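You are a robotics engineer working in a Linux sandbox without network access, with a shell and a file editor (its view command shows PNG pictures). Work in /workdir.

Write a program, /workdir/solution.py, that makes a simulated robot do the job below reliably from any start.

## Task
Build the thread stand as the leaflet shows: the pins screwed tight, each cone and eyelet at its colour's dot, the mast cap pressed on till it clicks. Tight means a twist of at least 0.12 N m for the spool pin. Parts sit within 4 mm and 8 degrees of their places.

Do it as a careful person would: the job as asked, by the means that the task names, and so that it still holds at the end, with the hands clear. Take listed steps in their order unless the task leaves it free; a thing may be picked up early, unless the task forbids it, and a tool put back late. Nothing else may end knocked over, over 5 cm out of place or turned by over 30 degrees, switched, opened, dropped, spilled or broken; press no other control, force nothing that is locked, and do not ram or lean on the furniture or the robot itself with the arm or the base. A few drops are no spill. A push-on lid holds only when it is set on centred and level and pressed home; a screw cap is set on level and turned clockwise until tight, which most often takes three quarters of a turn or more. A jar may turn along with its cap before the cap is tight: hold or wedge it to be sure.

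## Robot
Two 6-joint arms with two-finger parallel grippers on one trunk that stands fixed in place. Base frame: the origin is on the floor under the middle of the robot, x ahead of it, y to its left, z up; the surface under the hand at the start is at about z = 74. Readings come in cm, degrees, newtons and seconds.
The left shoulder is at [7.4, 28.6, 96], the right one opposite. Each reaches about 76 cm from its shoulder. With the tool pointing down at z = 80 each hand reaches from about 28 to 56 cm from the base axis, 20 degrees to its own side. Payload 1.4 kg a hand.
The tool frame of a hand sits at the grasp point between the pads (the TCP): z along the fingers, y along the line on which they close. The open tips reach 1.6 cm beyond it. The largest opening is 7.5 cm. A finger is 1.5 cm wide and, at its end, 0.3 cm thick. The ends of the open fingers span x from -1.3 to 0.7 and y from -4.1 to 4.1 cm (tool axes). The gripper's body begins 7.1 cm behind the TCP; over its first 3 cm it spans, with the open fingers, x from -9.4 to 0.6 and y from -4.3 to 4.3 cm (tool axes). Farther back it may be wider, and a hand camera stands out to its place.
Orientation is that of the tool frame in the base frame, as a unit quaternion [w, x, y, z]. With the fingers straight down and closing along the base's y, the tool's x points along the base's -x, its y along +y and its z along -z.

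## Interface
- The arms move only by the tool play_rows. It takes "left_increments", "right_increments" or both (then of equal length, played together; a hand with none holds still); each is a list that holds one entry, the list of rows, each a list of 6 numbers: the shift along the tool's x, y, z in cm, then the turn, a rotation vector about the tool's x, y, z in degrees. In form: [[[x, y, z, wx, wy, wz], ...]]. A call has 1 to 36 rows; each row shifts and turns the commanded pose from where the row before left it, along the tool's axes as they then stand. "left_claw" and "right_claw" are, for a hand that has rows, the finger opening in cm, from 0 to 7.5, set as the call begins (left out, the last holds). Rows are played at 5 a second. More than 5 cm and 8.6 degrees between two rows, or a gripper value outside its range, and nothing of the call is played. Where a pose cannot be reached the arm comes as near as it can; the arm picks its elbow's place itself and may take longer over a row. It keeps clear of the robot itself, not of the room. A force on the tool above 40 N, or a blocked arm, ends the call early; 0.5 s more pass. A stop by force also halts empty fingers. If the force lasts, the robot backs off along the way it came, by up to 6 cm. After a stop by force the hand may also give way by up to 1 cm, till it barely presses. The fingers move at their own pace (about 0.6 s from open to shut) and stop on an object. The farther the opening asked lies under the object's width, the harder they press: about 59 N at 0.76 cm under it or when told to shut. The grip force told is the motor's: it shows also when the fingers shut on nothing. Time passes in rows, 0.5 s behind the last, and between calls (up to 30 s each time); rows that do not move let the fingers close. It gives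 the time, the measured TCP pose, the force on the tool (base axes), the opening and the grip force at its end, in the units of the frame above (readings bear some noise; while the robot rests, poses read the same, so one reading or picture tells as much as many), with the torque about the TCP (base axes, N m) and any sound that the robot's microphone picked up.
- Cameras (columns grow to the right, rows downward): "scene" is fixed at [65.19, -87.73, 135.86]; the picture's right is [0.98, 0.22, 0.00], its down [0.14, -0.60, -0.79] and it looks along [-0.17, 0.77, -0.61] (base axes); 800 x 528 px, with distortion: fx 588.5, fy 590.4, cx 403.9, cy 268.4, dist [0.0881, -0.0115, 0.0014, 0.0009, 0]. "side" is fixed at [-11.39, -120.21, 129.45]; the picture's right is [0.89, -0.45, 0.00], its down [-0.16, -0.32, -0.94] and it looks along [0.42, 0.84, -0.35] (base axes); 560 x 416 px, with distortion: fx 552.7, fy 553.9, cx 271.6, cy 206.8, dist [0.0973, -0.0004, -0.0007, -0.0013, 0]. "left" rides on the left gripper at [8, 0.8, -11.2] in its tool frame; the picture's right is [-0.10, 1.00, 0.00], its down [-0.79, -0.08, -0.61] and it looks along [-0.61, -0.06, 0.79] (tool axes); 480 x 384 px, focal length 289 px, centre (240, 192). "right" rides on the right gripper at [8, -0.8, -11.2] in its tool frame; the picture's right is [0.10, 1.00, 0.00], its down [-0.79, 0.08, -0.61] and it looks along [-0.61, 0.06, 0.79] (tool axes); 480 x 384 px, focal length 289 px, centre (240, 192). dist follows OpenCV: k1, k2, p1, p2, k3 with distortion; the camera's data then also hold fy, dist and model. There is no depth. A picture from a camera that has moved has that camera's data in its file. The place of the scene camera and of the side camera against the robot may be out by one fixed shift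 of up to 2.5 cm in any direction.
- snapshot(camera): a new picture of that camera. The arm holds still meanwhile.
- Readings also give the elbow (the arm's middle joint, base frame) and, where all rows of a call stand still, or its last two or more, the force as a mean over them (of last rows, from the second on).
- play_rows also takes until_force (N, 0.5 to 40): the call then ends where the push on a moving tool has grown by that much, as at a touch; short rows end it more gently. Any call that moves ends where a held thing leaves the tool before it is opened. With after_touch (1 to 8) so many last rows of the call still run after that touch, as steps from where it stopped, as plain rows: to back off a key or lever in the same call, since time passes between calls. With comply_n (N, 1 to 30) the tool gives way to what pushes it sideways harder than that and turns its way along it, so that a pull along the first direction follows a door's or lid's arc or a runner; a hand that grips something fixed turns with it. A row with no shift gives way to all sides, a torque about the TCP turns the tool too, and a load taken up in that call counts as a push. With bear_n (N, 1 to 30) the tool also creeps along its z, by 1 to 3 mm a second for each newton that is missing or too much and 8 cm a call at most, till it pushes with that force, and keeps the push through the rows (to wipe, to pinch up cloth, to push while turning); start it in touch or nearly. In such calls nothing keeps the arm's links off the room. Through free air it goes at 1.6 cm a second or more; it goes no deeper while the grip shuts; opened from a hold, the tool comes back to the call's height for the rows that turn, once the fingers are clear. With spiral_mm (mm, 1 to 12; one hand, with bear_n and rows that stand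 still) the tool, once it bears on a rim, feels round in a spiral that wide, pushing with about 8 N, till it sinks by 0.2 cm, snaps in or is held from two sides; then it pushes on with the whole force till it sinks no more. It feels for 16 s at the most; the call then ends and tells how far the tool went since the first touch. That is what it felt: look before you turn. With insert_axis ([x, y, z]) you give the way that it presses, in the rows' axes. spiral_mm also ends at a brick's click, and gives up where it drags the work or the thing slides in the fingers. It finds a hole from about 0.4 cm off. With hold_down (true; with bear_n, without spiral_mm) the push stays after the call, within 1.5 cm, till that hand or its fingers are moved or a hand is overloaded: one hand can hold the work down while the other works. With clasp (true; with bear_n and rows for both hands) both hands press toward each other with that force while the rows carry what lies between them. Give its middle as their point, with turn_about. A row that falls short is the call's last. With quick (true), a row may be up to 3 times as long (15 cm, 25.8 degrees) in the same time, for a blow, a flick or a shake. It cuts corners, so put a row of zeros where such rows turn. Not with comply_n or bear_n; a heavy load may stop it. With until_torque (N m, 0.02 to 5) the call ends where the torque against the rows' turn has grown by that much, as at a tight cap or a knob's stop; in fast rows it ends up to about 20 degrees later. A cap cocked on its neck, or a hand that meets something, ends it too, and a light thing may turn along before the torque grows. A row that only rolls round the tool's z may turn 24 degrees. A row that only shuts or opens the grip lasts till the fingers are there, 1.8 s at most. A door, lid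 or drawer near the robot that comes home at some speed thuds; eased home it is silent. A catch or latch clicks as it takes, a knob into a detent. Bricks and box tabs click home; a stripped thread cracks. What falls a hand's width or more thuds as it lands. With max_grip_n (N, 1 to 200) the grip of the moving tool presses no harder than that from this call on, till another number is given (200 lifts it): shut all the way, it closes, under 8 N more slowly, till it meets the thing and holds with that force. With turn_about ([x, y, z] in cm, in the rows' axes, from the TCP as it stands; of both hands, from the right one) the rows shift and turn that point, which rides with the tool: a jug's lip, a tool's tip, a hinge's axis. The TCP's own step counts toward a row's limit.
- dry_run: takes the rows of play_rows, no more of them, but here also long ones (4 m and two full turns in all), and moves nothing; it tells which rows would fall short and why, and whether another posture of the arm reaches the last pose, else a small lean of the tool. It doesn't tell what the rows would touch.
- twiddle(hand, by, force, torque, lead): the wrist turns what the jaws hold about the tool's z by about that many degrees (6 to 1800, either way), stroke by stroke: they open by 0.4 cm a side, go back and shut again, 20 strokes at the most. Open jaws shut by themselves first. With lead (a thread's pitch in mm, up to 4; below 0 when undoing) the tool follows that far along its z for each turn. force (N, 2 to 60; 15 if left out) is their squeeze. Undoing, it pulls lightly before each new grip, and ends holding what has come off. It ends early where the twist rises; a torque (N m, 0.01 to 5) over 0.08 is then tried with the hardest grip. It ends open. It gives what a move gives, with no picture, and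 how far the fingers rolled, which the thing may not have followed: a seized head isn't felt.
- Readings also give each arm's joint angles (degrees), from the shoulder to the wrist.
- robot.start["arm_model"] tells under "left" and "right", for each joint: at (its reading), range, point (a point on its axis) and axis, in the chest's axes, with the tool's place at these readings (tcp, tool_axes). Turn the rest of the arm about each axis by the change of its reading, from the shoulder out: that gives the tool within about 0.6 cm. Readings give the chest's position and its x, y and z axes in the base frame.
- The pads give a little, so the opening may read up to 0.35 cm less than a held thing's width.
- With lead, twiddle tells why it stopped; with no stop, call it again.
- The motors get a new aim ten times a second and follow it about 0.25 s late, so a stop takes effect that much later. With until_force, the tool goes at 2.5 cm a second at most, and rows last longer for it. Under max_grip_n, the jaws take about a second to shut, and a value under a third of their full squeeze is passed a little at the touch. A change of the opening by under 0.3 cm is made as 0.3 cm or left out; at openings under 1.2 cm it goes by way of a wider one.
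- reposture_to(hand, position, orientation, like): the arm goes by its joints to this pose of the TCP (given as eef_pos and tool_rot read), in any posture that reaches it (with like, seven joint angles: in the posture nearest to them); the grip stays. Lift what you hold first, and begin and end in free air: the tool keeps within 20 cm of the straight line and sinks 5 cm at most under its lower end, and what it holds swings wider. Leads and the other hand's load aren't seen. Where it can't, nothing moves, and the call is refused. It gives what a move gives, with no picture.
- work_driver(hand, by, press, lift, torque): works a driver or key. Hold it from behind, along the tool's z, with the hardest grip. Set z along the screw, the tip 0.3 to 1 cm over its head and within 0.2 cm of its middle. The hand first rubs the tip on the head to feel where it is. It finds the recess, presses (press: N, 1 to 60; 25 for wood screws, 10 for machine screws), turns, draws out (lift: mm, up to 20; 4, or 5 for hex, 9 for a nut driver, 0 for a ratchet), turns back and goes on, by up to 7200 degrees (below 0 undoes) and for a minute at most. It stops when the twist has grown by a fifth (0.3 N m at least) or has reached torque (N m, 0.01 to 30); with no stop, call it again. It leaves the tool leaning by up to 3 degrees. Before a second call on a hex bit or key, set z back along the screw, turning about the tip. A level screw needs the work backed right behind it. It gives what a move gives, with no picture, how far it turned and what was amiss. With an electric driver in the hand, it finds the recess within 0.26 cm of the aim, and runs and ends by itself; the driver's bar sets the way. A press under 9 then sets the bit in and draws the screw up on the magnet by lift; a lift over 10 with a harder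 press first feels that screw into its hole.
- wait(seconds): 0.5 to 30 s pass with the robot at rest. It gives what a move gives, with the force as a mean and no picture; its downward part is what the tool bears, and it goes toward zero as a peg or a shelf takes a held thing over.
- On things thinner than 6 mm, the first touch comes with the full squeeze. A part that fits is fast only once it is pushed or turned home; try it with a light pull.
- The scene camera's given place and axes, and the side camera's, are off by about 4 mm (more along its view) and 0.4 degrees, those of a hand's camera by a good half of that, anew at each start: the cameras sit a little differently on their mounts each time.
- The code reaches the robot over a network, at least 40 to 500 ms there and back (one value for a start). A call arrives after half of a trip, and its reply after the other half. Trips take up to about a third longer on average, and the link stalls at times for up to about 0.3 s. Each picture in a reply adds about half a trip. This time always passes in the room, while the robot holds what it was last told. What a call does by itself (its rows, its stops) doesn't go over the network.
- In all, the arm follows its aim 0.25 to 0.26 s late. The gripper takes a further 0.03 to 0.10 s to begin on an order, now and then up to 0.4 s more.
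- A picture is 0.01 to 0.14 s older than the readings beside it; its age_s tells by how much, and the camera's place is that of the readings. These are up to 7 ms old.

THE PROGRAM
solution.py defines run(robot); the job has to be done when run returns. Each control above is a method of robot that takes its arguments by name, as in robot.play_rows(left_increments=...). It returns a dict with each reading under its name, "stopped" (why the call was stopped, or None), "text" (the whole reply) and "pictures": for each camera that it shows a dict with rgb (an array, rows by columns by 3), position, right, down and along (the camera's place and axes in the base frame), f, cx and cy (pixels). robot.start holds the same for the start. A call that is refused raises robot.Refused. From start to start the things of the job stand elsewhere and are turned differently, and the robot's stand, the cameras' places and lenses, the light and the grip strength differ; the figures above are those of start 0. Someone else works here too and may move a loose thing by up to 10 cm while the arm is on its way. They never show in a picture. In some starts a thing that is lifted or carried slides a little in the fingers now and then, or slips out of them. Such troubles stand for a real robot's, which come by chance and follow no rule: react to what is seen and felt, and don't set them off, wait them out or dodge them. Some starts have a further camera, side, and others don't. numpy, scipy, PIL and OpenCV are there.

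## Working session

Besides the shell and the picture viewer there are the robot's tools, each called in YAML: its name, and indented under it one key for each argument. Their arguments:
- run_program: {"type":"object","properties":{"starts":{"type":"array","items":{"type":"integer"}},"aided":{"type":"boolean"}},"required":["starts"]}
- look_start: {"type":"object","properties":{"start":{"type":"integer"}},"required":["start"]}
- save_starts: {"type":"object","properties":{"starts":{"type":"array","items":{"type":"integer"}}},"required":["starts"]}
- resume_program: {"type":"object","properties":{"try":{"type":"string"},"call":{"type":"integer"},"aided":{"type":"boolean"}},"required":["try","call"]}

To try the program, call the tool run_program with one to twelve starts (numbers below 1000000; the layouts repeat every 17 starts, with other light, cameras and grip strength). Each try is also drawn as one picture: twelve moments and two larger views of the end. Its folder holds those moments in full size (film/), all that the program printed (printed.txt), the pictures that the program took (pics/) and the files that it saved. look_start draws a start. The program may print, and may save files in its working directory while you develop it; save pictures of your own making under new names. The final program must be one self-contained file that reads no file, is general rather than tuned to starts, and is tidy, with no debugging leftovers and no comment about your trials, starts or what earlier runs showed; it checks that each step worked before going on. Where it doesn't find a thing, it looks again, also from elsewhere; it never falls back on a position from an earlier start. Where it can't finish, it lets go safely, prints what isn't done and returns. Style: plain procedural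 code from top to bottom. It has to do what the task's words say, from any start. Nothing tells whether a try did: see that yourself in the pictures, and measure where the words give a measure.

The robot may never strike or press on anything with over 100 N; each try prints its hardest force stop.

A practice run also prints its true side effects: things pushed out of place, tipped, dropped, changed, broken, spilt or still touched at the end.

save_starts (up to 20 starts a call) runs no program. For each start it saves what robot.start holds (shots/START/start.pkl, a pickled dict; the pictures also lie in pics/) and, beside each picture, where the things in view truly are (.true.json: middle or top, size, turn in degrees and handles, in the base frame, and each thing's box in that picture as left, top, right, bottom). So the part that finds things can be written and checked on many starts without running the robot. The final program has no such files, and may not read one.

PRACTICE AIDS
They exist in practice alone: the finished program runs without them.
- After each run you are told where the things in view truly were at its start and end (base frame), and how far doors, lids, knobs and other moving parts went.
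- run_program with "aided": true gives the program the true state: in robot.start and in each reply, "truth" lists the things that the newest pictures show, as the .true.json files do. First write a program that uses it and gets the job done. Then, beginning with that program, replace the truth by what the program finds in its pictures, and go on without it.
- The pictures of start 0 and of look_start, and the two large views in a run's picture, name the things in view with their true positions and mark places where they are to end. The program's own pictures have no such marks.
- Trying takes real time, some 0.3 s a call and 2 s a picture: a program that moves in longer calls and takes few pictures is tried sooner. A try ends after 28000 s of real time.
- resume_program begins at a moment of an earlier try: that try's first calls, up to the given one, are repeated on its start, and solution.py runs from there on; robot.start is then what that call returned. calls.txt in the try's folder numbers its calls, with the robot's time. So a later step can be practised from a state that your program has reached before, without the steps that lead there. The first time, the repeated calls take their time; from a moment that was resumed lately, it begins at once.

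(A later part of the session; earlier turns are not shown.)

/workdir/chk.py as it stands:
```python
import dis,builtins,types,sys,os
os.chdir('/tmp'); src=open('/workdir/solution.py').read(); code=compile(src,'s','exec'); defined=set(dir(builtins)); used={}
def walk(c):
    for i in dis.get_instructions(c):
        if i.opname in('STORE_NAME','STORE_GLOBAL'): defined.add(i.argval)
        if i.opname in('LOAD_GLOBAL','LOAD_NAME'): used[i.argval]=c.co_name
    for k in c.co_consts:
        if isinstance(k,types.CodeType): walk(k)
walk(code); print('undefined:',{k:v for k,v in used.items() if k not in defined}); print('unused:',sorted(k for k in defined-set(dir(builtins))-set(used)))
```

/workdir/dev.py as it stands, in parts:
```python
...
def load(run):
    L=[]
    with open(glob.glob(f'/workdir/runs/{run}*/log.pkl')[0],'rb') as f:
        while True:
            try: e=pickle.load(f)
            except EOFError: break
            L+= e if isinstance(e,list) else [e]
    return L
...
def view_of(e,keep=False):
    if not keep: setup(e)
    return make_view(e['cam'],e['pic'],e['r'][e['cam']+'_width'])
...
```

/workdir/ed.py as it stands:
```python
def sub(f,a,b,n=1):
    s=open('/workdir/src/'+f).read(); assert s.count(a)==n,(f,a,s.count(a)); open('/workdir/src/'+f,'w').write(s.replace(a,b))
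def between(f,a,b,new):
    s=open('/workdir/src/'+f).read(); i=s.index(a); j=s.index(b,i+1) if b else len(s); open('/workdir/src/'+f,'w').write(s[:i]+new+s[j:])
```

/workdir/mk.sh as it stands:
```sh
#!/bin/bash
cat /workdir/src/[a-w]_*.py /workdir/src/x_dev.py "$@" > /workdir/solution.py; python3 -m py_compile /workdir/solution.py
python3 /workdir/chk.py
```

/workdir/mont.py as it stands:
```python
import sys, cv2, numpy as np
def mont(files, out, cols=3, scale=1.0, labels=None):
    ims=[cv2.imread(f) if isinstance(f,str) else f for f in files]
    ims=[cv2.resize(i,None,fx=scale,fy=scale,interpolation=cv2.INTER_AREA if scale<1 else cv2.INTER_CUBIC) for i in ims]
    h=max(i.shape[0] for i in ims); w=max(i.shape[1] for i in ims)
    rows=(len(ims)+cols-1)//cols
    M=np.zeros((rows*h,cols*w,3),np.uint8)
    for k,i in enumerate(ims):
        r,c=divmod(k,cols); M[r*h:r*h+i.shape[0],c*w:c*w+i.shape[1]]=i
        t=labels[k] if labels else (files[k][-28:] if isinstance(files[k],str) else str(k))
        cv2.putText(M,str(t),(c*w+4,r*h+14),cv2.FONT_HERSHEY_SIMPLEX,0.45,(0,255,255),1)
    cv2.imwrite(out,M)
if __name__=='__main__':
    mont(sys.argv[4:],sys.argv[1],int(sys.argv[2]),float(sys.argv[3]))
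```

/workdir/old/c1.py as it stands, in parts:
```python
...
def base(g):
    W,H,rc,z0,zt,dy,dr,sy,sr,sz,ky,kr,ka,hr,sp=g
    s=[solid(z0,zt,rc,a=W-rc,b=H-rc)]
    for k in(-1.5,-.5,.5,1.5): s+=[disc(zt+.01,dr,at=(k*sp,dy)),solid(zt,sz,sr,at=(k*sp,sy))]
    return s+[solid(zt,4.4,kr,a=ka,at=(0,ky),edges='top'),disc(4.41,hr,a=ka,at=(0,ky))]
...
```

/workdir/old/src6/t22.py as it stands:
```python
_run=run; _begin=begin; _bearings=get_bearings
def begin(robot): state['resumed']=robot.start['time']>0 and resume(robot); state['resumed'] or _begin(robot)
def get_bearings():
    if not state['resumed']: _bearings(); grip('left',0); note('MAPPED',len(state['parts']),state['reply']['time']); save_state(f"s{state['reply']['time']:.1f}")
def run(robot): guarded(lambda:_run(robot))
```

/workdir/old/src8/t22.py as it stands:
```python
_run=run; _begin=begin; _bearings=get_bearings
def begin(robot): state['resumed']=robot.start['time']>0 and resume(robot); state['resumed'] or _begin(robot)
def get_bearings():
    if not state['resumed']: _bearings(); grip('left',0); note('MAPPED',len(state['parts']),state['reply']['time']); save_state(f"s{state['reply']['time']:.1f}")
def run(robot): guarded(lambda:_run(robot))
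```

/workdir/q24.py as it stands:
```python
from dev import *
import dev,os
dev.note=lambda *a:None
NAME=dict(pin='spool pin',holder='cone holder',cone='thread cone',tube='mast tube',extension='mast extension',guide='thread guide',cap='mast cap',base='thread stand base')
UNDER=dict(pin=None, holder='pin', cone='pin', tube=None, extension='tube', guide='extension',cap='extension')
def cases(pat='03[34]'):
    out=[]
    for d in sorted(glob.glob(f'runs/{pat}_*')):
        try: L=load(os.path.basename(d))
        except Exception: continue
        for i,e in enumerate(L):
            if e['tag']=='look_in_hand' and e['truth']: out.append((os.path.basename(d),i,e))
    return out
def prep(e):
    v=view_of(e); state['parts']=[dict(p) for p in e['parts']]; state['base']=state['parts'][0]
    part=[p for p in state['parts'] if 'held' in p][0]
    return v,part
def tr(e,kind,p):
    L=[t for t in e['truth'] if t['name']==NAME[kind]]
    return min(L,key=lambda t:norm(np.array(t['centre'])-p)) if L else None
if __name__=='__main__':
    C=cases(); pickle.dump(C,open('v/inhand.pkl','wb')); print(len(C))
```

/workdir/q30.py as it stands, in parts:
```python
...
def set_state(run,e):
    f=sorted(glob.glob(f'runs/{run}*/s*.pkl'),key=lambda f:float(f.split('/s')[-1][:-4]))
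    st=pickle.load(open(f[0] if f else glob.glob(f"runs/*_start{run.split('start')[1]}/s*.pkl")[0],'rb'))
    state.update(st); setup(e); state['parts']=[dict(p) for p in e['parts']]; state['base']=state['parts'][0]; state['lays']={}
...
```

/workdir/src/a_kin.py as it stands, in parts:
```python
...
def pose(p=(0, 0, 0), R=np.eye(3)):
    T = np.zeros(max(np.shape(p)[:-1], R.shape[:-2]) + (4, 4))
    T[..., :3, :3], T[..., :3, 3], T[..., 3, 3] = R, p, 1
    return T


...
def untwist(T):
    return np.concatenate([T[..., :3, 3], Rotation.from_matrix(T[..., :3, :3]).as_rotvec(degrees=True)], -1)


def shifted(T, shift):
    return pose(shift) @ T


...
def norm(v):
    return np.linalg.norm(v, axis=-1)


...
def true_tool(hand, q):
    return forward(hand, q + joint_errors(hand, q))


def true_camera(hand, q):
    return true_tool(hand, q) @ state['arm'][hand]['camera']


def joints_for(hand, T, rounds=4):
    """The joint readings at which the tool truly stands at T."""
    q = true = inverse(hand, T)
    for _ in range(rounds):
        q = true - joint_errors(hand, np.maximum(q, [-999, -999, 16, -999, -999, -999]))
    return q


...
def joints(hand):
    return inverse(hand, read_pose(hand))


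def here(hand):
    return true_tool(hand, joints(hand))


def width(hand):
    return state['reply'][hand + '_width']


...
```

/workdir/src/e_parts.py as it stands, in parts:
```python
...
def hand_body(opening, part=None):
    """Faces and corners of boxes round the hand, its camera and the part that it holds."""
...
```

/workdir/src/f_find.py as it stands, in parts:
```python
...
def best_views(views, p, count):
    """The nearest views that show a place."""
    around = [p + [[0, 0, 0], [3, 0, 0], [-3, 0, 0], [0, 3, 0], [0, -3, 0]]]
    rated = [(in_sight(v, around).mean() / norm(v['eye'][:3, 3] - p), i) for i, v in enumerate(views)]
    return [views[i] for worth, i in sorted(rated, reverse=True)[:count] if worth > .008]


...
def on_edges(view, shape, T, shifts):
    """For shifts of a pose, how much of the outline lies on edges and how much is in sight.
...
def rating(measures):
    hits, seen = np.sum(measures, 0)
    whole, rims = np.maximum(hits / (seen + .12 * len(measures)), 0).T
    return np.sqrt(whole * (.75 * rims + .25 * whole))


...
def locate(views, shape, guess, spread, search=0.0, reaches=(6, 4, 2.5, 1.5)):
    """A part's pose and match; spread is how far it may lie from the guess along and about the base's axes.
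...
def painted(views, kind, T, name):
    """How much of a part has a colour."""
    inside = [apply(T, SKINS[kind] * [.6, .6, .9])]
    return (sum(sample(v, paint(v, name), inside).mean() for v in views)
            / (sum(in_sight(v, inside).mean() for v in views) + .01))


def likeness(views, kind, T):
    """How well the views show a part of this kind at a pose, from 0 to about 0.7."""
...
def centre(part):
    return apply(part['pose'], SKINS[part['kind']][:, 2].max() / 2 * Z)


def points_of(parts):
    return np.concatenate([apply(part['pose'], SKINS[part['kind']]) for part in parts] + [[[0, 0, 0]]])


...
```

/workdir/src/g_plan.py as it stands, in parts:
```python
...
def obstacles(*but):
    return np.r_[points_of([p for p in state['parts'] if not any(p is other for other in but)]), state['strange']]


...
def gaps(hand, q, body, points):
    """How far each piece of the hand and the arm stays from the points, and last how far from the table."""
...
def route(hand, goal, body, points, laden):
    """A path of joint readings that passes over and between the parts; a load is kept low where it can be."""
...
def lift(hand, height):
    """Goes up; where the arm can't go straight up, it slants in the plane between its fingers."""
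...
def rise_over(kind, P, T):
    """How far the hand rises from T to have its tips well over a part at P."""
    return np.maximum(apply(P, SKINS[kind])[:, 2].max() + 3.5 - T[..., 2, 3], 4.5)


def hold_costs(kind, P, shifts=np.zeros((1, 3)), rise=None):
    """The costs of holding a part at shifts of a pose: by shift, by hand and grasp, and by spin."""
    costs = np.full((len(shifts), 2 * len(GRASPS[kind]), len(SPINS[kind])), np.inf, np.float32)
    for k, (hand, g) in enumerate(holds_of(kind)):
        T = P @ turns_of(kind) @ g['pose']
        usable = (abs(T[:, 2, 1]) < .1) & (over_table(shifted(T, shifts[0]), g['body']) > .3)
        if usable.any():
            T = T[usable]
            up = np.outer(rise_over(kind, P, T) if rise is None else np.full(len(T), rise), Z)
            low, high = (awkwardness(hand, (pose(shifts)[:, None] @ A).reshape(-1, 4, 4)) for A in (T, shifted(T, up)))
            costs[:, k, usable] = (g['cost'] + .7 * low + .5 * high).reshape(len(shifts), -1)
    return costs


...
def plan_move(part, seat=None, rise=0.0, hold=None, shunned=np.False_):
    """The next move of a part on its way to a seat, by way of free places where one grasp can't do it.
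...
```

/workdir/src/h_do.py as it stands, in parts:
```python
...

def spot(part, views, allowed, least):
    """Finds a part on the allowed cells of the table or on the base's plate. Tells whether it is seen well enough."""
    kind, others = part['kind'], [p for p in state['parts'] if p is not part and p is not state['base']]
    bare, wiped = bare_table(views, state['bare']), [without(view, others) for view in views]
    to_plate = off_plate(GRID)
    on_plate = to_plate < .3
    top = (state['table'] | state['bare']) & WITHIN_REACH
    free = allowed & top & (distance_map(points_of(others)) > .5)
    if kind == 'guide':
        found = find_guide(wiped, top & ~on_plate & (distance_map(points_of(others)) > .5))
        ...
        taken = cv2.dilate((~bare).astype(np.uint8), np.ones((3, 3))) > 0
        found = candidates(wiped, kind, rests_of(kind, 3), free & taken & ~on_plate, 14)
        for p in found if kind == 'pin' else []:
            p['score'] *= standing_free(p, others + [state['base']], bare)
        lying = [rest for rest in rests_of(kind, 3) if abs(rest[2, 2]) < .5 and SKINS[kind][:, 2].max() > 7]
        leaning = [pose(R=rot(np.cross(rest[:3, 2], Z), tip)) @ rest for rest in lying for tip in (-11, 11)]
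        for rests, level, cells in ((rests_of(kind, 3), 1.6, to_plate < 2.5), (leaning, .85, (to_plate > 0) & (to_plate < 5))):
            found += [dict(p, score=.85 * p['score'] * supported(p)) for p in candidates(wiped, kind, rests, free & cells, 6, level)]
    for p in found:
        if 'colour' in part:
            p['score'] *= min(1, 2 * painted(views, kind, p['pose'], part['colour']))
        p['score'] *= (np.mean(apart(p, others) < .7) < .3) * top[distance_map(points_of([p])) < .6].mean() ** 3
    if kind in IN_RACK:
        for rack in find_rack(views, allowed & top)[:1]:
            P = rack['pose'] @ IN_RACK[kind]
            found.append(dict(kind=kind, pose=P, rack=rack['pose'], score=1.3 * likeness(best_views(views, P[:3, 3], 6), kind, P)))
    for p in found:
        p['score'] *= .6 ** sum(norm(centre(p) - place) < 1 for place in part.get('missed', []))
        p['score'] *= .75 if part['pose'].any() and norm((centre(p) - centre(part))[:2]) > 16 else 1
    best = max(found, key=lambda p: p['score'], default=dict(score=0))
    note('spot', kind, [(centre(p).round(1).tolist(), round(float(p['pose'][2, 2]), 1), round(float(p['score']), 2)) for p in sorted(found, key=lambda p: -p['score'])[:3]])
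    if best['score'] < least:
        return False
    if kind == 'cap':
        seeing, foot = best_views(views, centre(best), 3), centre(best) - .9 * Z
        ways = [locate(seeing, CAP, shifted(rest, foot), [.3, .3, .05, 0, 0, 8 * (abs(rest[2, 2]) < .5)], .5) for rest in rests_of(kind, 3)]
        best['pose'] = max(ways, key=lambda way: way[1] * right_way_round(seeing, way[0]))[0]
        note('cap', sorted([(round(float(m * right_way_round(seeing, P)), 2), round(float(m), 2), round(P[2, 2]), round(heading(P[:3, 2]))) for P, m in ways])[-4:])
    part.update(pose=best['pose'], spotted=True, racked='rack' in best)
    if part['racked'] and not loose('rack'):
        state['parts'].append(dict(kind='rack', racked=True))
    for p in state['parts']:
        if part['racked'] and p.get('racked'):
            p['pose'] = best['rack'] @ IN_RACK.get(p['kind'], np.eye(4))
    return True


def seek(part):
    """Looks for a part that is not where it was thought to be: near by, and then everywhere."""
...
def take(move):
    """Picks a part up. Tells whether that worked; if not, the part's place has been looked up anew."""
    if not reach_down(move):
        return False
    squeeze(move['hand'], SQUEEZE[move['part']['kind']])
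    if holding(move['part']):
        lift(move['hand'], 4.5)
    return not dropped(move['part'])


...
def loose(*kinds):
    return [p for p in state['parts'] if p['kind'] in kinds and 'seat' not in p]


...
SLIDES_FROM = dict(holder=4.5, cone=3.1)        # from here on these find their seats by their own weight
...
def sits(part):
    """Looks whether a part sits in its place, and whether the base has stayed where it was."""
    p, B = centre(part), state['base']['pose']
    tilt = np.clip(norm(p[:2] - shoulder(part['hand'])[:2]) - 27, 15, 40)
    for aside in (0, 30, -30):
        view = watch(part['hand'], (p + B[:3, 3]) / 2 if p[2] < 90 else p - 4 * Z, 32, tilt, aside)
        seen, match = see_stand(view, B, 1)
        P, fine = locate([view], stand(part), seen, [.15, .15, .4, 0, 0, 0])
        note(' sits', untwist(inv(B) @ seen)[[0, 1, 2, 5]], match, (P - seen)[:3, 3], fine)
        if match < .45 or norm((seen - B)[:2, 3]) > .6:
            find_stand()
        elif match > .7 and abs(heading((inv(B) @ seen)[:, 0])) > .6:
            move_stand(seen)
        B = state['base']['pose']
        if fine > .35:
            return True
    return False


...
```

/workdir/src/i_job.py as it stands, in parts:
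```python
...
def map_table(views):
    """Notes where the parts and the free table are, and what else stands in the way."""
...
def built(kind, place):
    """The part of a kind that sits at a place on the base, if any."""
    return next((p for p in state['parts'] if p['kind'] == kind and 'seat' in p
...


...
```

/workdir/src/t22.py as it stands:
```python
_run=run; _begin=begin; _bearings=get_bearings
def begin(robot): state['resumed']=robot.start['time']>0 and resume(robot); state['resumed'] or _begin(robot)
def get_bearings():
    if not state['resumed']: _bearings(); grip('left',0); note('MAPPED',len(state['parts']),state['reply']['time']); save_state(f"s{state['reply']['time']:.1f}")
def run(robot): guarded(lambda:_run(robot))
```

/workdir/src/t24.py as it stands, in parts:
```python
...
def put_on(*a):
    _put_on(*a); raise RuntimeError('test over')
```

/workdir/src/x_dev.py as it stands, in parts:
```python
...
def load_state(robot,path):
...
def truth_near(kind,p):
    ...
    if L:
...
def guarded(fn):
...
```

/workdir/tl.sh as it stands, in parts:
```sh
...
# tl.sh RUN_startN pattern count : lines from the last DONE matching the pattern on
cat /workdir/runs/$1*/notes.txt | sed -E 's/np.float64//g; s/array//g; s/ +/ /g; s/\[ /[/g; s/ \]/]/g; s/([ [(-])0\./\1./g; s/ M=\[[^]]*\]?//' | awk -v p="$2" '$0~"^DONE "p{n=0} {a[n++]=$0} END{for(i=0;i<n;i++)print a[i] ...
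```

resume_program:
  try: "038_start58"
  call: 857
  aided: true

```text
start 58: the program ran to its end; ended at 1558 s after 14 calls; force stops 0; side effects: none; picture: runs/040_start58/film.png
truly, at the start (base frame, cm): thread stand base middle [47.7, -8.0, 76.2], turned -94.0 degrees; cone holder middle [56.4, 23.2, 76.2], turned -176.0 degrees; thread cone middle [60.0, -47.0, 79.5], turned 135.0 degrees; cone holder middle [30.7, 24.5, 76.2], turned -80.0 degrees; thread cone middle [41.2, -44.5, 79.5], turned -11.0 degrees; cone holder middle [51.7, 36.3, 76.2], turned 179.0 degrees; thread cone middle [53.9, -36.0, 79.5], turned 13.0 degrees; cone holder middle [61.7, -11.5, 76.2], turned -70.0 degrees; thread cone middle [45.4, -31.2, 79.5], turned -75.0 degrees; mast tube middle [29.8, -38.3, 81.0], turned -66.0 degrees; mast extension middle [32.4, -44.2, 81.1], turned -66.0 degrees; thread guide middle [30.1, -12.0, 74.7], turned -124.0 degrees; spool pin middle [33.3, 5.7, 74.7], turned -40.0 degrees; spool pin middle [27.6, 14.5, 74.7], turned 40.0 degrees; spool pin middle [37.2, 13.6, 74.7], turned 2.0 degrees; spool pin middle [33.1, 35.1, 74.7], turned 25.0 degrees
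truly, at the end (base frame, cm): thread stand base middle [48.8, -8.5, 76.2], turned -89.0 degrees; cone holder middle [48.0, -4.4, 79.2], turned 153.0 degrees; thread cone middle [48.0, 3.6, 82.8], turned -165.0 degrees; cone holder middle [48.1, -12.4, 79.2], turned -125.0 degrees; thread cone middle [41.2, -44.5, 79.5], turned -11.0 degrees; cone holder middle [47.9, 3.6, 79.2], turned 150.0 degrees; thread cone middle [53.9, -36.0, 79.5], turned 13.0 degrees; cone holder middle [48.3, -20.4, 79.2], turned -103.0 degrees; thread cone middle [48.3, -20.3, 82.8], turned -59.0 degrees; mast tube middle [29.8, -38.3, 81.0], turned -66.0 degrees; mast extension middle [32.4, -44.2, 81.1], turned -66.0 degrees; thread guide middle [30.1, -12.0, 74.7], turned -124.0 degrees; spool pin middle [47.9, 3.5, 79.6], turned 120.0 degrees; spool pin middle [48.1, -12.5, 79.6], turned 123.0 degrees; spool pin middle [48.0, -4.5, 79.6], turned 140.0 degrees; mast cap middle [35.5, -27.3, 74.9], turned 90.0 degrees
start [49.01, 2.29, 82.87] 4.54 19.8 [-1.6, -1.6, -2.0] [('cone', [48.0, 3.6, 82.8], 0), ('lder', [47.9, 3.5, 79.2], 0), (' pin', [47.9, 3.5, 79.6], 0)]
open [49.14, 2.35, 83.05] 6.05 0.0 [-1.0, -2.0, -0.6] [('cone', [48.0, 3.6, 82.8], 0), ('lder', [47.9, 3.6, 79.2], 0), (' pin', [47.9, 3.5, 79.6], 0)]
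lift [49.53, 2.46, 84.91] 6.05 0.1 [-2.4, -1.5, -2.3] [('cone', [48.0, 3.6, 82.8], 0), ('lder', [47.9, 3.6, 79.2], 0), (' pin', [47.9, 3.5, 79.6], 0)]
lift [49.77, 2.58, 87.13] 6.05 0.0 [-1.4, -1.1, -1.7] [('cone', [48.0, 3.6, 82.8], 0), ('lder', [47.9, 3.6, 79.2], 0), (' pin', [47.9, 3.5, 79.6], 0)]
lift [49.97, 2.67, 89.31] 6.05 0.1 [0.4, -0.6, -2.2] [('cone', [48.0, 3.6, 82.8], 0), ('lder', [47.9, 3.6, 79.2], 0), (' pin', [47.9, 3.5, 79.6], 0)]
```

```bash
cd /workdir; cat > p20.py <<'E'
from q30 import *
import dev
run='038_start58'; L=load(run); e=L[92]; set_state(run,e); h='right'; state['reply']=dict(e['r'])
part=[p for p in state['parts'] if 'held' in p][0]; held=part['held']; print('held',untwist(inv(held)))
T0=here(h); print(T0[:3,3], (T0@held)[:3,3])
e=L[93]; set_state(run,e); state['reply']=dict(e['r']); goal=joints(h); print('goal',goal,here(h)[:3,3])
cone=[p for p in state['parts'] if p.get('colour')=='yellow'][0]; P=cone['pose']
T=P@inv(held); up=rise_over('cone',P,T); print('rise',up,T[:3,3])
q=joints_for(h,shifted(T,up*Z)); dev.joints=lambda h:q
body=hand_body(6); path=route(h,goal,body,obstacles(),False)
for q in path: print(q.round(),true_tool(h,q)[:3,3],gaps(h,q,body,points_of([cone])).min().round(1))
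E
python3 p20.py | head -50; ls runs/038_start58/pics | sed -n 90,100p
```

```text
held [ -0.17  -0.     7.36  -0.03 134.76   0.04]
[47.92  3.56 92.21] [48.05  3.58 84.85]
goal [35.9  18.49 96.52 46.1   4.79 14.17] [37.38 -5.68 93.1 ]
rise 7.1370983971046655 [48.17  3.82 84.66]
[ 44.  74.  11. 132.  27. 136.] [39.72 -4.3  88.51] 3.8
[ 44.  71.  17. 127.  25. 129.] [39.65 -3.67 88.69] 3.3
[ 43.  67.  22. 122.  24. 121.] [39.49 -3.09 89.01] 3.3
[ 42.  64.  27. 116.  23. 113.] [39.3  -2.61 89.37] 4.0
[ 42.  60.  33. 111.  21. 106.] [39.09 -2.24 89.76] 4.5
[ 41.  57.  38. 105.  20.  98.] [38.86 -1.99 90.17] 5.2
[ 41.  53.  43. 100.  19.  90.] [38.61 -1.85 90.59] 5.8
[40. 50. 49. 95. 17. 83.] [38.36 -1.83 91.  ] 6.2
[40. 46. 54. 89. 16. 75.] [38.1  -1.92 91.4 ] 6.0
[39. 43. 59. 84. 14. 68.] [37.83 -2.11 91.77] 5.8
[39. 39. 65. 78. 13. 60.] [37.55 -2.42 92.12] 6.1
[38. 36. 70. 73. 12. 52.] [37.41 -2.83 92.37] 6.9
[38. 32. 75. 68. 10. 45.] [37.38 -3.32 92.56] 8.0
[37. 29. 81. 62.  9. 37.] [37.36 -3.84 92.72] 8.9
[37. 25. 86. 57.  8. 29.] [37.36 -4.42 92.86] 9.8
[36. 22. 91. 51.  6. 22.] [37.37 -5.04 92.98] 10.5
[36. 18. 97. 46.  5. 14.] [37.38 -5.68 93.1 ] 11.2
234_left.png
242_left.json
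242_left.png
249_left.json
249_left.png
259_left.json
259_left.png
261_left.json
261_left.png
263_left.json
263_left.png
```

```bash
cd /workdir; sed -i "s/^T=P@inv(held); up=/T=shifted(T0,-7.5*Z); up=/" p20.py; python3 p20.py | head -40; awk '$1>=857 && $1<=862' runs/038_start58/calls.txt
```

```text
held [ -0.17  -0.     7.36  -0.03 134.76   0.04]
[47.92  3.56 92.21] [48.05  3.58 84.85]
goal [35.9  18.49 96.52 46.1   4.79 14.17] [37.38 -5.68 93.1 ]
rise 7.0857102364114155 [47.92  3.56 84.71]
[37. 36. 81. 26.  2.  4.] [47.92  3.56 91.8 ] 1.6
[37. 33. 83. 29.  3.  6.] [46.32  2.09 92.02] 2.3
[37. 30. 86. 32.  3.  8.] [44.65  0.58 92.24] 3.6
[37. 27. 89. 36.  4.  9.] [42.91 -0.96 92.45] 5.1
[36. 24. 91. 39.  4. 11.] [41.12 -2.52 92.67] 6.9
[36. 21. 94. 43.  4. 13.] [39.27 -4.09 92.89] 8.9
[36. 18. 97. 46.  5. 14.] [37.38 -5.68 93.1 ] 11.2
[36. 18. 97. 46.  5. 14.] [37.38 -5.68 93.1 ] 11.2
857 1550.7 s play_rows
858 1552.0 s play_rows
859 1553.7 s play_rows
860 1558.8 s play_rows
861 1559.0 s snapshot
862 1561.6 s play_rows
```

```bash
cd /workdir; cat > solution.py <<'E'
import numpy as np
def run(robot):
    def peek(tag,r):
        s=robot.snapshot(camera='scene'); robot.snapshot(camera='right')
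        print(tag,r['right_eef_pos'],r['right_joint angles'],r['right_width'],r['right_grasp_force'],r['right_wrist_force'],[(t['name'][-4:],t['centre'],t['tilt']) for t in s['truth'] if abs(t['centre'][1]-4)<4 and t['centre'][0]>44])
    peek('start',robot.start)
    peek('shut',robot.play_rows(right_increments=[[[0]*6]*2],right_claw=0))
E
```

```text
(no output)
```

resume_program:
  try: "038_start58"
  call: 859
  aided: true

```text
start 58: the program ran to its end; ended at 1559 s after 5 calls; force stops 0; side effects: none; picture: runs/041_start58/film.png
truly, at the start (base frame, cm): thread stand base middle [47.7, -8.0, 76.2], turned -94.0 degrees; cone holder middle [56.4, 23.2, 76.2], turned -176.0 degrees; thread cone middle [60.0, -47.0, 79.5], turned 135.0 degrees; cone holder middle [30.7, 24.5, 76.2], turned -80.0 degrees; thread cone middle [41.2, -44.5, 79.5], turned -11.0 degrees; cone holder middle [51.7, 36.3, 76.2], turned 179.0 degrees; thread cone middle [53.9, -36.0, 79.5], turned 13.0 degrees; cone holder middle [61.7, -11.5, 76.2], turned -70.0 degrees; thread cone middle [45.4, -31.2, 79.5], turned -75.0 degrees; mast tube middle [29.8, -38.3, 81.0], turned -66.0 degrees; mast extension middle [32.4, -44.2, 81.1], turned -66.0 degrees; thread guide middle [30.1, -12.0, 74.7], turned -124.0 degrees; spool pin middle [33.3, 5.7, 74.7], turned -40.0 degrees; spool pin middle [27.6, 14.5, 74.7], turned 40.0 degrees; spool pin middle [37.2, 13.6, 74.7], turned 2.0 degrees; spool pin middle [33.1, 35.1, 74.7], turned 25.0 degrees
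truly, at the end (base frame, cm): thread stand base middle [48.8, -8.5, 76.2], turned -89.0 degrees; cone holder middle [48.0, -4.4, 79.2], turned 153.0 degrees; thread cone middle [48.0, 3.6, 82.8], turned -165.0 degrees; cone holder middle [48.1, -12.4, 79.2], turned -125.0 degrees; thread cone middle [41.2, -44.5, 79.5], turned -11.0 degrees; cone holder middle [47.9, 3.6, 79.2], turned 150.0 degrees; thread cone middle [53.9, -36.0, 79.5], turned 13.0 degrees; cone holder middle [48.3, -20.4, 79.2], turned -103.0 degrees; thread cone middle [48.3, -20.3, 82.8], turned -59.0 degrees; mast tube middle [29.8, -38.3, 81.0], turned -66.0 degrees; mast extension middle [32.4, -44.2, 81.1], turned -66.0 degrees; thread guide middle [30.1, -12.0, 74.7], turned -124.0 degrees; spool pin middle [48.1, -12.5, 79.6], turned 123.0 degrees; spool pin middle [48.0, -4.5, 79.6], turned 140.0 degrees; mast cap middle [35.5, -27.3, 74.9], turned 90.0 degrees; thread stand leaflet middle [77.7, -13.1, 87.3], turned -86.0 degrees
start [49.3, 2.37, 90.22] [37.1, 36.6, 0.0, 79.9, 24.6, 92.1, 4.5] 6.05 0.0 [-0.7, -0.6, -2.2] [('cone', [48.0, 3.6, 82.8], 0), ('lder', [47.9, 3.6, 79.2], 0)]
shut [49.27, 2.36, 90.36] [37.1, 36.3, 0.0, 80.2, 24.3, 92.1, 4.5] 0.0 40.2 [0.6, -0.8, -0.3] [('cone', [48.0, 3.6, 82.8], 0), ('lder', [47.9, 3.6, 79.2], 0)]
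```

```bash
cd /workdir; for n in 51 52 53 54 55 56 57 58; do echo "== $n"; grep -E "^(take|spot|DROP|stand|pull|aside)" runs/038_start$n/notes.txt | sed -E 's/ +/ /g; s/\[ /[/g; s/np.float64//g' | awk '/^take/{ if ($NF+0>=.3) {split($0,a,"["); split(a[2],b," "); if (b[1]*b[1]+b[2]*b[2]<1) next} } {print}' | cut -c1-120 | head -9; done
```

```text
== 51
pull -0.29 right 3.25 [-5.13 -2.2 -0. ] ['pin'] 3.08
aside pin 12.70 [42.59 -7.73 74.78] [60.31 15.19 75.25]
pull -2.29 right 3.25 [-5.13 -2.2 -0. ] [] 3.08
stand [([0.45, 0.05, 0.04, -0.18, 0.1, 4.64], 0.94), ([0.48, 0.07, -0.01, 0.09, -0.03, 4.78], 0.93)]
stand [([-0.11, -0.03, 0.02, -0.19, 0.07, -0.12], 0.91), ([-0.02, 0.05, -0.03, 0.13, 0.01, 0.04], 0.88)]
DROPPED pin [50.34 7.35 80.05] F=[0 0 -1] M=[0.03, 0.0, 0.01] w=0.0 g=46
spot pin [([45.9, 14.3, 74.8], -0.1, 0.65), ([45.8, 14.2, 74.8], -0.1, 0.29), ([48.1, 9.6, 74.8], -0.1, 0.15)]
DROPPED guide [43.87 9.5 73.96] F=[-1 -1 2] M=[-0.02, 0.02, -0.04] w=0.01 g=0
spot guide [([40.4, 15.2, 74.7], 1.0, 0.57)]
== 52
stand [([-0.17, 0.03, 0.03, 0.12, 0.21, -0.22], 0.83), ([-0.04, 0.09, 0.06, 0.22, -0.06, 0.04], 0.82)]
== 53
take holder left 1 [-1.09 -0.3 -0.01 -0. 0. ] 0.07 0.02
spot holder [([47.6, 11.4, 76.2], 1.0, 0.51), ([47.9, 11.4, 76.1], -0.3, 0.25), ([46.0, 11.5, 76.2], -1.0, 0.25)]
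spot extension [([57.0, -19.7, 81.1], 1.0, 0.28), ([64.2, -2.6, 74.7], -0.0, 0.13), ([64.3, -2.5, 74.7], 0.0, 0.11)]
spot extension [([55.3, -19.0, 81.1], 1.0, 0.12), ([62.5, -25.0, 80.3], 1.0, 0.04), ([63.5, -14.4, 80.3], 1.0, 0.04)]
spot extension [([52.4, -12.0, 81.1], 1.0, 0.16), ([20.6, 29.5, 80.3], 1.0, 0.1), ([18.9, -24.6, 80.3], 1.0, 0.07)]
spot extension [([20.6, 29.5, 80.3], 1.0, 0.11), ([20.6, 29.5, 80.3], 1.0, 0.1), ([30.5, -48.5, 80.3], 1.0, 0.08)]
== 54
pull 14.38 right 3.25 [-5.11 -4.78 -0. ] ['cone', 'cone'] 11.00
aside cone 5.02 [61.91 -27.02 79.5 ] [48.5 -45. 74. ]
pull 12.38 right 3.25 [-5.11 -4.78 -0. ] ['cone'] 11.00
aside cone 7.52 [70.44 -26.28 79.5 ] [39.5 -45. 74. ]
pull 10.38 right 3.25 [-5.11 -4.78 -0. ] [] 11.00
stand [([-0.09, 0.38, -0.09, -0.09, -0.05, -0.02], 0.83), ([-0.11, 0.34, -0.06, -0.18, 0.07, -0.12], 0.84)]
pull 3.19 right 3.25 [-4.72 -4.2 -0. ] ['cone', 'pin'] 3.82
aside cone 6.25 [50.46 -17.21 79.5 ] [57.5 31.5 74. ]
pull 1.19 right 3.25 [-4.72 -4.2 -0. ] ['pin'] 3.82
== 55
take holder left 1 [-0.02 0.88 -0. -0. 0. ] 0.07 0.04
spot holder [([49.0, 41.8, 76.2], 1.0, 0.57), ([47.5, 42.0, 76.2], -1.0, 0.28), ([50.1, 43.3, 76.1], -0.3, 0.25)]
spot extension [([51.5, 13.0, 81.1], 1.0, 0.22), ([65.1, 4.9, 80.3], 1.0, 0.05), ([65.5, -0.0, 80.3], 1.0, 0.05)]
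spot extension [([53.3, -11.1, 81.1], 1.0, 0.18), ([23.8, 17.2, 80.3], 1.0, 0.13), ([50.0, 19.5, 76.3], -0.0, 0.07)]
spot extension [([51.8, 0.3, 81.1], 1.0, 0.16), ([57.8, -6.2, 81.9], 1.0, 0.09), ([57.8, -6.2, 81.9], 1.0, 0.08)]
spot extension [([51.9, -12.1, 81.1], 1.0, 0.22), ([23.8, 17.1, 80.3], 1.0, 0.15), ([23.8, 17.1, 80.3], 1.0, 0.13)]
aside cap 5.07 [42.76 -21.67 74.72] [48.5 -31.5 74. ]
== 56
pull -0.18 right 3.25 [-4.36 -2.17 -0. ] ['guide'] 2.37
aside guide 7.72 [40.25 -4.08 74.7 ] [53. 36. 74.]
pull -2.18 right 3.25 [-4.36 -2.17 -0. ] [] 2.37
stand [([0.21, 0.07, -0.03, -0.23, 0.15, 1.03], 0.95), ([0.27, 0.12, 0.06, -0.18, -0.16, 0.65], 0.93)]
stand [([0.14, 0.03, -0.04, -0.21, 0.14, 0.04], 0.84), ([0.18, 0.05, 0.04, -0.19, -0.16, -0.27], 0.85)]
DROPPED pin [43.25 10.22 79.53] F=[0 -1 -2] M=[-0.04, -0.08, 0.02] w=0.0 g=0
spot pin [([40.1, 15.4, 74.8], -0.1, 0.72), ([39.9, 15.5, 74.8], -0.1, 0.2), ([43.8, 11.9, 74.8], -0.1, 0.15)]
== 57
pull 3.50 right 3.25 [-6.58 -0.21 -0. ] ['holder', 'cap'] 4.08
aside holder 6.71 [44.97 7.06 76.19] [57.5 27. 74. ]
pull 1.50 right 3.25 [-6.58 -0.21 -0. ] ['cap'] 4.08
aside cap 7.02 [48.11 -18.95 74.72] [39.5 -45. 74. ]
pull -0.50 right 3.25 [-6.58 -0.21 -0. ] [] 4.08
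stand [([-0.14, 0.35, 0.04, -0.17, 0.14, -0.76], 0.94), ([0.1, 0.39, -0.07, -0.12, -0.02, -1.06], 0.95)]
take holder left 1 [0.19 -0.04 -0. -0. 0. ] 0.08 0.03
spot holder [([60.8, 30.0, 76.1], -0.3, 0.11), ([59.5, 30.6, 76.1], -0.3, 0.1), ([60.8, 31.8, 76.2], 1.0, 0.1)]
spot holder [([60.8, 31.8, 76.2], 1.0, 0.1), ([62.0, 30.6, 76.1], -0.3, 0.08), ([28.4, 1.9, 76.1], -0.3, 0.07)]
== 58
DROPPED pin [32.15 34.11 79.23] F=[1 0 -1] M=[-0.02, -0.01, -0.01] w=0.0 g=0
spot pin [([37.0, 29.1, 74.8], -0.1, 0.62), ([36.7, 29.4, 74.8], -0.1, 0.32), ([34.9, 31.0, 77.9], 1.0, 0.15)]
DROPPED pin [48.29 27.04 78.35] F=[-1 0 0] M=[0.01, -0.01, -0.01] w=0.49 g=32
spot pin [([48.3, 26.9, 77.9], 1.0, 0.39), ([50.0, 25.6, 74.8], -0.1, 0.23), ([50.6, 28.0, 74.8], -0.1, 0.21)]
stand [([0.31, 1.17, -0.05, -0.26, 0.07, 5.0], 0.89), ([0.46, 1.18, 0.07, -0.17, -0.27, 4.62], 0.91)]
stand [([-0.1, -0.1, 0.07, -0.23, -0.05, 0.12], 0.88), ([0.12, 0.06, 0.11, -0.11, -0.4, -0.32], 0.9)]
take pin left 1 [-0.02 1.72 0.14 0. 0.79] 0.42 0.57
spot cone [([58.9, 2.5, 76.4], -0.1, 0.14), ([57.1, 3.5, 78.0], -0.1, 0.13), ([58.4, 4.2, 76.4], -0.1, 0.12)]
spot cone [([58.9, 2.8, 77.2], -0.3, 0.06), ([57.4, 0.6, 78.0], -0.1, 0.05), ([73.3, 2.7, 76.4], -0.1, 0.0)]
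```

```bash
cd /workdir; cat > src/t25.py <<'E'
def run(robot):
    load_state(robot,'/workdir/runs/038_start58/s1517.7.pkl')
    with open('/workdir/runs/038_start58/log.pkl','rb') as f:
        for i in range(94): e=pickle.load(f)
    state['parts']=e['parts']; state['base']=state['parts'][0]
    cone=[p for p in state['parts'] if p.get('colour')=='yellow'][0]
    def peek(tag):
        state['truth']=robot.snapshot(camera='scene')['truth']; print(tag,state['reply']['time'],here('right')[:3,3],truth_near('cone',centre(cone)))
    global play
    _play=play
    def play(hand,path,claw=None,**o):
        if not len(path): return True
        print(len(path),claw,[true_tool(hand,q)[:3,3].round().tolist() for q in path]); return _play(hand,path,claw,**o)
    global travel
    def travel(hand,T,part=None,claw=None):
        t=time.process_time(); path=route(hand,joints_for(hand,T),hand_body(width(hand)),obstacles(),False); print('cpu',time.process_time()-t)
        play(hand,path,claw); peek('after')
    print(sits(cone))
E
./mk.sh src/t22.py src/t25.py
```

```text
undefined: {}
unused: []
```

resume_program:
  try: "038_start58"
  call: 859
  aided: true

```text
start 58: the program ran to its end; ended at 1559 s after 3 calls; force stops 0; side effects: none; picture: runs/042_start58/film.png
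truly, at the start (base frame, cm): thread stand base middle [47.7, -8.0, 76.2], turned -94.0 degrees; cone holder middle [56.4, 23.2, 76.2], turned -176.0 degrees; thread cone middle [60.0, -47.0, 79.5], turned 135.0 degrees; cone holder middle [30.7, 24.5, 76.2], turned -80.0 degrees; thread cone middle [41.2, -44.5, 79.5], turned -11.0 degrees; cone holder middle [51.7, 36.3, 76.2], turned 179.0 degrees; thread cone middle [53.9, -36.0, 79.5], turned 13.0 degrees; cone holder middle [61.7, -11.5, 76.2], turned -70.0 degrees; thread cone middle [45.4, -31.2, 79.5], turned -75.0 degrees; mast tube middle [29.8, -38.3, 81.0], turned -66.0 degrees; mast extension middle [32.4, -44.2, 81.1], turned -66.0 degrees; thread guide middle [30.1, -12.0, 74.7], turned -124.0 degrees; spool pin middle [33.3, 5.7, 74.7], turned -40.0 degrees; spool pin middle [27.6, 14.5, 74.7], turned 40.0 degrees; spool pin middle [37.2, 13.6, 74.7], turned 2.0 degrees; spool pin middle [33.1, 35.1, 74.7], turned 25.0 degrees
truly, at the end (base frame, cm): thread stand base middle [48.8, -8.5, 76.2], turned -89.0 degrees; cone holder middle [48.0, -4.4, 79.2], turned 153.0 degrees; thread cone middle [48.0, 3.6, 82.8], turned -165.0 degrees; cone holder middle [48.1, -12.4, 79.2], turned -125.0 degrees; thread cone middle [41.2, -44.5, 79.5], turned -11.0 degrees; cone holder middle [47.9, 3.6, 79.2], turned 150.0 degrees; thread cone middle [53.9, -36.0, 79.5], turned 13.0 degrees; cone holder middle [48.3, -20.4, 79.2], turned -103.0 degrees; thread cone middle [48.3, -20.3, 82.8], turned -59.0 degrees; mast tube middle [29.8, -38.3, 81.0], turned -66.0 degrees; mast extension middle [32.4, -44.2, 81.1], turned -66.0 degrees; thread guide middle [30.1, -12.0, 74.7], turned -124.0 degrees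; spool pin middle [48.1, -12.5, 79.6], turned 123.0 degrees; spool pin middle [48.0, -4.5, 79.6], turned 140.0 degrees; mast cap middle [35.5, -27.3, 74.9], turned 90.0 degrees; mast block middle [31.1, -41.2, 75.5], turned -66.0 degrees
cpu 0.011342648999999927
8 0 [[49.0, 4.0, 92.0], [47.0, 2.0, 92.0], [45.0, 1.0, 92.0], [43.0, -1.0, 93.0], [41.0, -2.0, 93.0], [39.0, -4.0, 93.0], [37.0, -6.0, 93.0], [37.0, -6.0, 93.0]]
after 1558.6 [37.37 -5.73 93.09] (array([-0.17, -0.05,  0.  ]), -165.0, 0)
True
```

```bash
cd /workdir; cat > solution.py <<'E'
def run(robot):
    r=robot.start; s=robot.snapshot(camera='scene')
    print(r['text'][:700].replace('\n',' | ')); print([(t['name'][-4:],t['centre'],t['tilt']) for t in s['truth'] if abs(t['centre'][1]-4)<4 and t['centre'][0]>44])
E
```

```text
(no output)
```

resume_program:
  try: "038_start58"
  call: 860
  aided: true

```text
start 58: the program ran to its end; ended at 1559 s after 1 calls; force stops 0; side effects: none; picture: runs/043_start58/film.png
truly, at the start (base frame, cm): thread stand base middle [47.7, -8.0, 76.2], turned -94.0 degrees; cone holder middle [56.4, 23.2, 76.2], turned -176.0 degrees; thread cone middle [60.0, -47.0, 79.5], turned 135.0 degrees; cone holder middle [30.7, 24.5, 76.2], turned -80.0 degrees; thread cone middle [41.2, -44.5, 79.5], turned -11.0 degrees; cone holder middle [51.7, 36.3, 76.2], turned 179.0 degrees; thread cone middle [53.9, -36.0, 79.5], turned 13.0 degrees; cone holder middle [61.7, -11.5, 76.2], turned -70.0 degrees; thread cone middle [45.4, -31.2, 79.5], turned -75.0 degrees; mast tube middle [29.8, -38.3, 81.0], turned -66.0 degrees; mast extension middle [32.4, -44.2, 81.1], turned -66.0 degrees; thread guide middle [30.1, -12.0, 74.7], turned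 -124.0 degrees; spool pin middle [33.3, 5.7, 74.7], turned -40.0 degrees; spool pin middle [27.6, 14.5, 74.7], turned 40.0 degrees; spool pin middle [37.2, 13.6, 74.7], turned 2.0 degrees; spool pin middle [33.1, 35.1, 74.7], turned 25.0 degrees
truly, at the end (base frame, cm): thread stand base middle [48.8, -8.5, 76.2], turned -89.0 degrees; cone holder middle [48.0, -4.4, 79.2], turned 153.0 degrees; thread cone middle [48.0, 3.6, 82.8], turned -165.0 degrees; cone holder middle [48.1, -12.4, 79.2], turned -125.0 degrees; thread cone middle [41.2, -44.5, 79.5], turned -11.0 degrees; cone holder middle [47.9, 3.6, 79.2], turned 150.0 degrees; thread cone middle [53.9, -36.0, 79.5], turned 13.0 degrees; cone holder middle [48.3, -20.4, 79.2], turned -103.0 degrees; thread cone middle [48.3, -20.3, 82.8], turned -59.0 degrees; mast tube middle [29.8, -38.3, 81.0], turned -66.0 degrees; mast extension middle [32.4, -44.2, 81.1], turned -66.0 degrees; thread guide middle [30.1, -12.0, 74.7], turned -124.0 degrees; spool pin middle [48.1, -12.5, 79.6], turned 123.0 degrees; spool pin middle [48.0, -4.5, 79.6], turned 140.0 degrees; mast cap middle [35.5, -27.3, 74.9], turned 90.0 degrees; mast block middle [31.1, -41.2, 75.5], turned -66.0 degrees
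time: 1558.8 | left_eef_pos: [27.09, 43.57, 98.95] | left_tool_rot: [0.049, -0.142, 0.989, 0.0] | left_wrist_force: [0.2, 0.1, 0.7] | left_wrist_torque: [0.04, -0.02, 0.04] | left_width: 0.0 | left_grasp_force: 4.4 | left_joint angles: [-31.6, -0.2, 0.0, 101.9, 73.1, 87.8, -15.2] | left_elbow: [7.61, 31.0, 122.39] | right_eef_pos: [37.62, -7.48, 92.03] | right_tool_rot: [0.167, -0.177, 0.969, 0.032] | right_wrist_force: [4.7, 3.8, 0.7] | right_wrist_torque: [0.04, 0.06, 0.04] | right_width: 0.0 | right_grasp_force: 40.1 | right_joint angles: [35.9, 18.3, 0.0, 96.7, 46.0, 94.8, 14.4] | right_elbow: [14.3, -24.0, 121.11] | right joints allow a turn about the tool's z of: [100.0, -140.0] | chest position: [0.01, -0.01, 96.0] | ches
[('cone', [48.0, 3.6, 82.8], 0), ('lder', [47.9, 3.6, 79.2], 0)]
```

```bash
cd /workdir; python3 - <<'E'
import glob,re,collections
D=collections.defaultdict(list); T=collections.defaultdict(list)
for f in sorted(glob.glob('runs/03[3468]_*/notes.txt')):
    cur=[]; tg=[]
    for l in open(f):
        if l.startswith(' sits'): cur.append(float(l.split()[-1]))
        elif l.startswith(' target'): tg.append(float(l.split()[-1]))
        elif l.startswith('DONE'):
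            D[l.split()[1]].append(cur); T[l.split()[1]].append(len(tg)); cur=[]; tg=[]
        elif l.startswith(('spot','move')):
            if cur: print('failed',f[5:16],l.split()[1],cur)
            cur=[]
for k,v in D.items():
    if k!='base': print(k,len(v),'first view low:',[c for c in v if len(c)>1],'lowest single',sorted(c[0] for c in v if len(c)==1)[:6],'tries',dict(sorted(collections.Counter(T[k]).items())))
E
```

```text
failed 034_start40 holder [0.08, 0.11, 0.06]
failed 034_start41 guide [0.18, 0.06, 0.15]
failed 038_start53 extension [0.22, 0.23, 0.34]
failed 038_start55 extension [0.05, 0.26, 0.16]
failed 038_start58 cone [0.16, 0.1, 0.12]
pin 89 first view low: [[0.0, 0.91], [0.7, 0.83], [0.63, 0.77], [0.4, 0.69], [0.81, 0.72]] lowest single [0.47, 0.57, 0.58, 0.59, 0.6, 0.61] tries {1: 78, 2: 9, 3: 2}
holder 76 first view low: [] lowest single [0.4, 0.42, 0.48, 0.48, 0.51, 0.51] tries {1: 65, 2: 5, 3: 4, 4: 1, 11: 1}
cone 69 first view low: [] lowest single [0.66, 0.67, 0.72, 0.73, 0.74, 0.75] tries {1: 63, 2: 5, 6: 1}
tube 15 first view low: [[0.22, 0.56]] lowest single [0.79, 0.8, 0.81, 0.81, 0.81, 0.83] tries {1: 10, 2: 3, 5: 1, 7: 1}
extension 12 first view low: [] lowest single [0.71, 0.79, 0.8, 0.86, 0.88, 0.88] tries {1: 10, 2: 2}
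guide 10 first view low: [] lowest single [0.49, 0.54, 0.55, 0.6, 0.61, 0.64] tries {1: 10}
cap 9 first view low: [] lowest single [0.91, 0.95, 0.96, 0.96, 1.0, 1.0] tries {1: 9}
```

```bash
cd /workdir; python3 - <<'E'
from ed import *
sub('h_do.py','''def spot(part, views, allowed, least):
''','''def hanging(views, kind, place):
    """The likeliest way in which a holder or a cone hangs, too high or askew, on the pin at a place on the base."""
    seat = state['base']['pose'] @ pose(place)
    views, ups = best_views(views, seat[:3, 3] + 5 * Z, 4) or views[:1], np.outer(np.arange(0, 7, .25), Z)
    leaning = [seat] + [seat @ pose(R=rot(Z, a) @ rot(X, tilt)) for a in range(0, 360, 20) for tilt in (7, 14, 21)]
    scores = np.array([rating([on_edges(view, SHAPES[kind], T, ups) for view in views]) for T in leaning])
    k, up = np.unravel_index(scores.argmax(), scores.shape)
    P = locate(views, SHAPES[kind], shifted(leaning[k], ups[up]), [.4, .4, .3, 4, 4, 0])[0]
    return dict(kind=kind, pose=P, score=.85 * likeness(views, kind, P), hanging=True)


def spot(part, views, allowed, least):
''')
sub('h_do.py','''    for p in found:
        if 'colour' in part:
            p['score'] *= min(1, 2 * painted(views, kind, p['pose'], part['colour']))
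        p['score'] *= (np.mean''','''    for p in found:
        p['score'] *= (np.mean''')
sub('h_do.py','''    for p in found:
        p['score'] *= .6 **''','''    if kind in SLIDES_FROM:
        found += [hanging(views, kind, place) for place in SEATS[kind] if built('pin', place) and not built(kind, place)]
    for p in found:
        if 'colour' in part:
            p['score'] *= min(1, 2 * painted(views, kind, p['pose'], part['colour']))
        p['score'] *= .6 **''')
sub('h_do.py',"spotted=True, racked='rack' in best)","spotted=True, racked='rack' in best, hanging='hanging' in best)")
sub('h_do.py',"        lift(move['hand'], 4.5)\n","        lift(move['hand'], 8 if move['part'].pop('hanging', False) else 4.5)\n")
sub('h_do.py',"        if fine > .35:\n            return True","        if fine > (.35 if part['kind'] in ('pin', 'holder', 'guide') else .5):\n            return True")
sub('g_plan.py',"(abs(T[:, 2, 1]) < .1) &","(abs(T[:, 2, 1]) < (.4 if P[2, 2] > .9 else .1)) &")
E
cat > p20.py <<'E'
from q30 import *
import dev
dev.note=print
run='038_start58'; L=load(run); e=L[96]; set_state(run,e); h='right'
cone=[p for p in state['parts'] if p.get('colour')=='yellow'][0]
print([(i,L[i]['cam'][0]) for i in range(96,100)])
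V=[view_of(L[i],True) for i in (96,97)]; t=time.time()
print(spot(cone,V,norm((GRID-centre(cone))[...,:2])<14,.28),time.time()-t,np.degrees(np.arccos(cone['pose'][2,2])))
m=plan_move(cone,state['base']['pose']@pose(SEATS['cone'][0]),7.5); print(m['cost'],m.get('last'),m.get('hand'))
run='034_start40'; L=load(run); G=[i for i,e in enumerate(L) if e['tag']=='look_in_hand'][-1]+4; set_state(run,L[G])
p=min(loose('holder'),key=lambda p:-centre(p)[2]); print(centre(p),[t['centre'] for t in L[G]['truth'] if t['name']=='cone holder'])
V=[view_of(L[i],True) for i in (G,G+1)]
print(spot(p,V,norm((GRID-centre(p))[...,:2])<14,.28),np.degrees(np.arccos(p['pose'][2,2])))
run='038_start57'; L=load(run); e=L[74]; set_state(run,e)
n=next(i for i,e in enumerate(L) if e['parts']); V=[view_of(e,True) for e in L[:n] if e['tag']!='measure_fingers']
for v in V: v['eye']=true_camera(v['hand'],v['q'])
now=state['parts']; dev.find_parts=lambda *a:[dict(p) for p in L[n]['parts']]; B=state['base']; state['base']=L[n]['parts'][0]; map_table(V); state['parts']=now; state['base']=B
p=min(loose('holder'),key=lambda p:norm(centre(p)-[58,27,76])); V=[view_of(L[i],True) for i in (74,75)]
print(spot(p,V,norm((GRID-centre(p))[...,:2])<14,.28)); m=plan_move(p,B['pose']@pose(SEATS['holder'][2]),7.8); print(m['cost'])
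E
python3 p20.py 2>&1 | cut -c1-200 | head -30
```

```text
[(96, 'l'), (97, 'r'), (98, 'l'), (99, 'l')]
spot cone [([49.4, 5.3, 85.2], 0.9, 0.44), ([58.5, 3.7, 76.4], -0.1, 0.15), ([57.1, 3.5, 78.0], -0.1, 0.13)]
True 4.899625301361084 21.068758413352114
0.48703885078430176 True left
[54.28 -3.78 79.19] [[78.5, 24.8, 76.2], [57.7, 27.0, 76.2], [54.6, -4.1, 84.9], [54.2, 4.3, 79.2]]
spot holder [([54.8, -4.1, 84.9], 0.9, 0.42), ([65.0, -5.0, 76.1], -0.3, 0.17), ([63.7, -0.6, 76.1], -0.3, 0.13)]
True 20.730252493430353
spot holder [([60.8, 31.8, 76.2], 1.0, 0.52), ([62.0, 30.6, 76.1], -0.3, 0.3), ([61.1, 33.3, 76.1], -0.3, 0.24)]
True
2.182453751564026
```

```bash
cd /workdir; cat > src/t25.py <<'E'
def run(robot):
    load_state(robot,'/workdir/runs/038_start58/s1517.7.pkl')
    with open('/workdir/runs/038_start58/log.pkl','rb') as f:
        for i in range(97): e=pickle.load(f)
    state['parts']=e['parts']; state['base']=state['parts'][0]
    cone=[p for p in state['parts'] if p.get('colour')=='yellow'][0]
    def go():
        seek(cone); put_on([cone],built('pin',SEATS['cone'][0]),SEATS['cone'][0])
    guarded(go)
E
./mk.sh src/t22.py src/t25.py; awk '$1>=860 && $1<=868' runs/038_start58/calls.txt
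```

```text
undefined: {}
unused: []
860 1558.8 s play_rows
861 1559.0 s snapshot
862 1561.6 s play_rows
863 1561.8 s snapshot
864 1565.9 s play_rows
865 1566.0 s snapshot
866 1572.0 s play_rows
867 1576.5 s play_rows
868 1576.7 s snapshot
```

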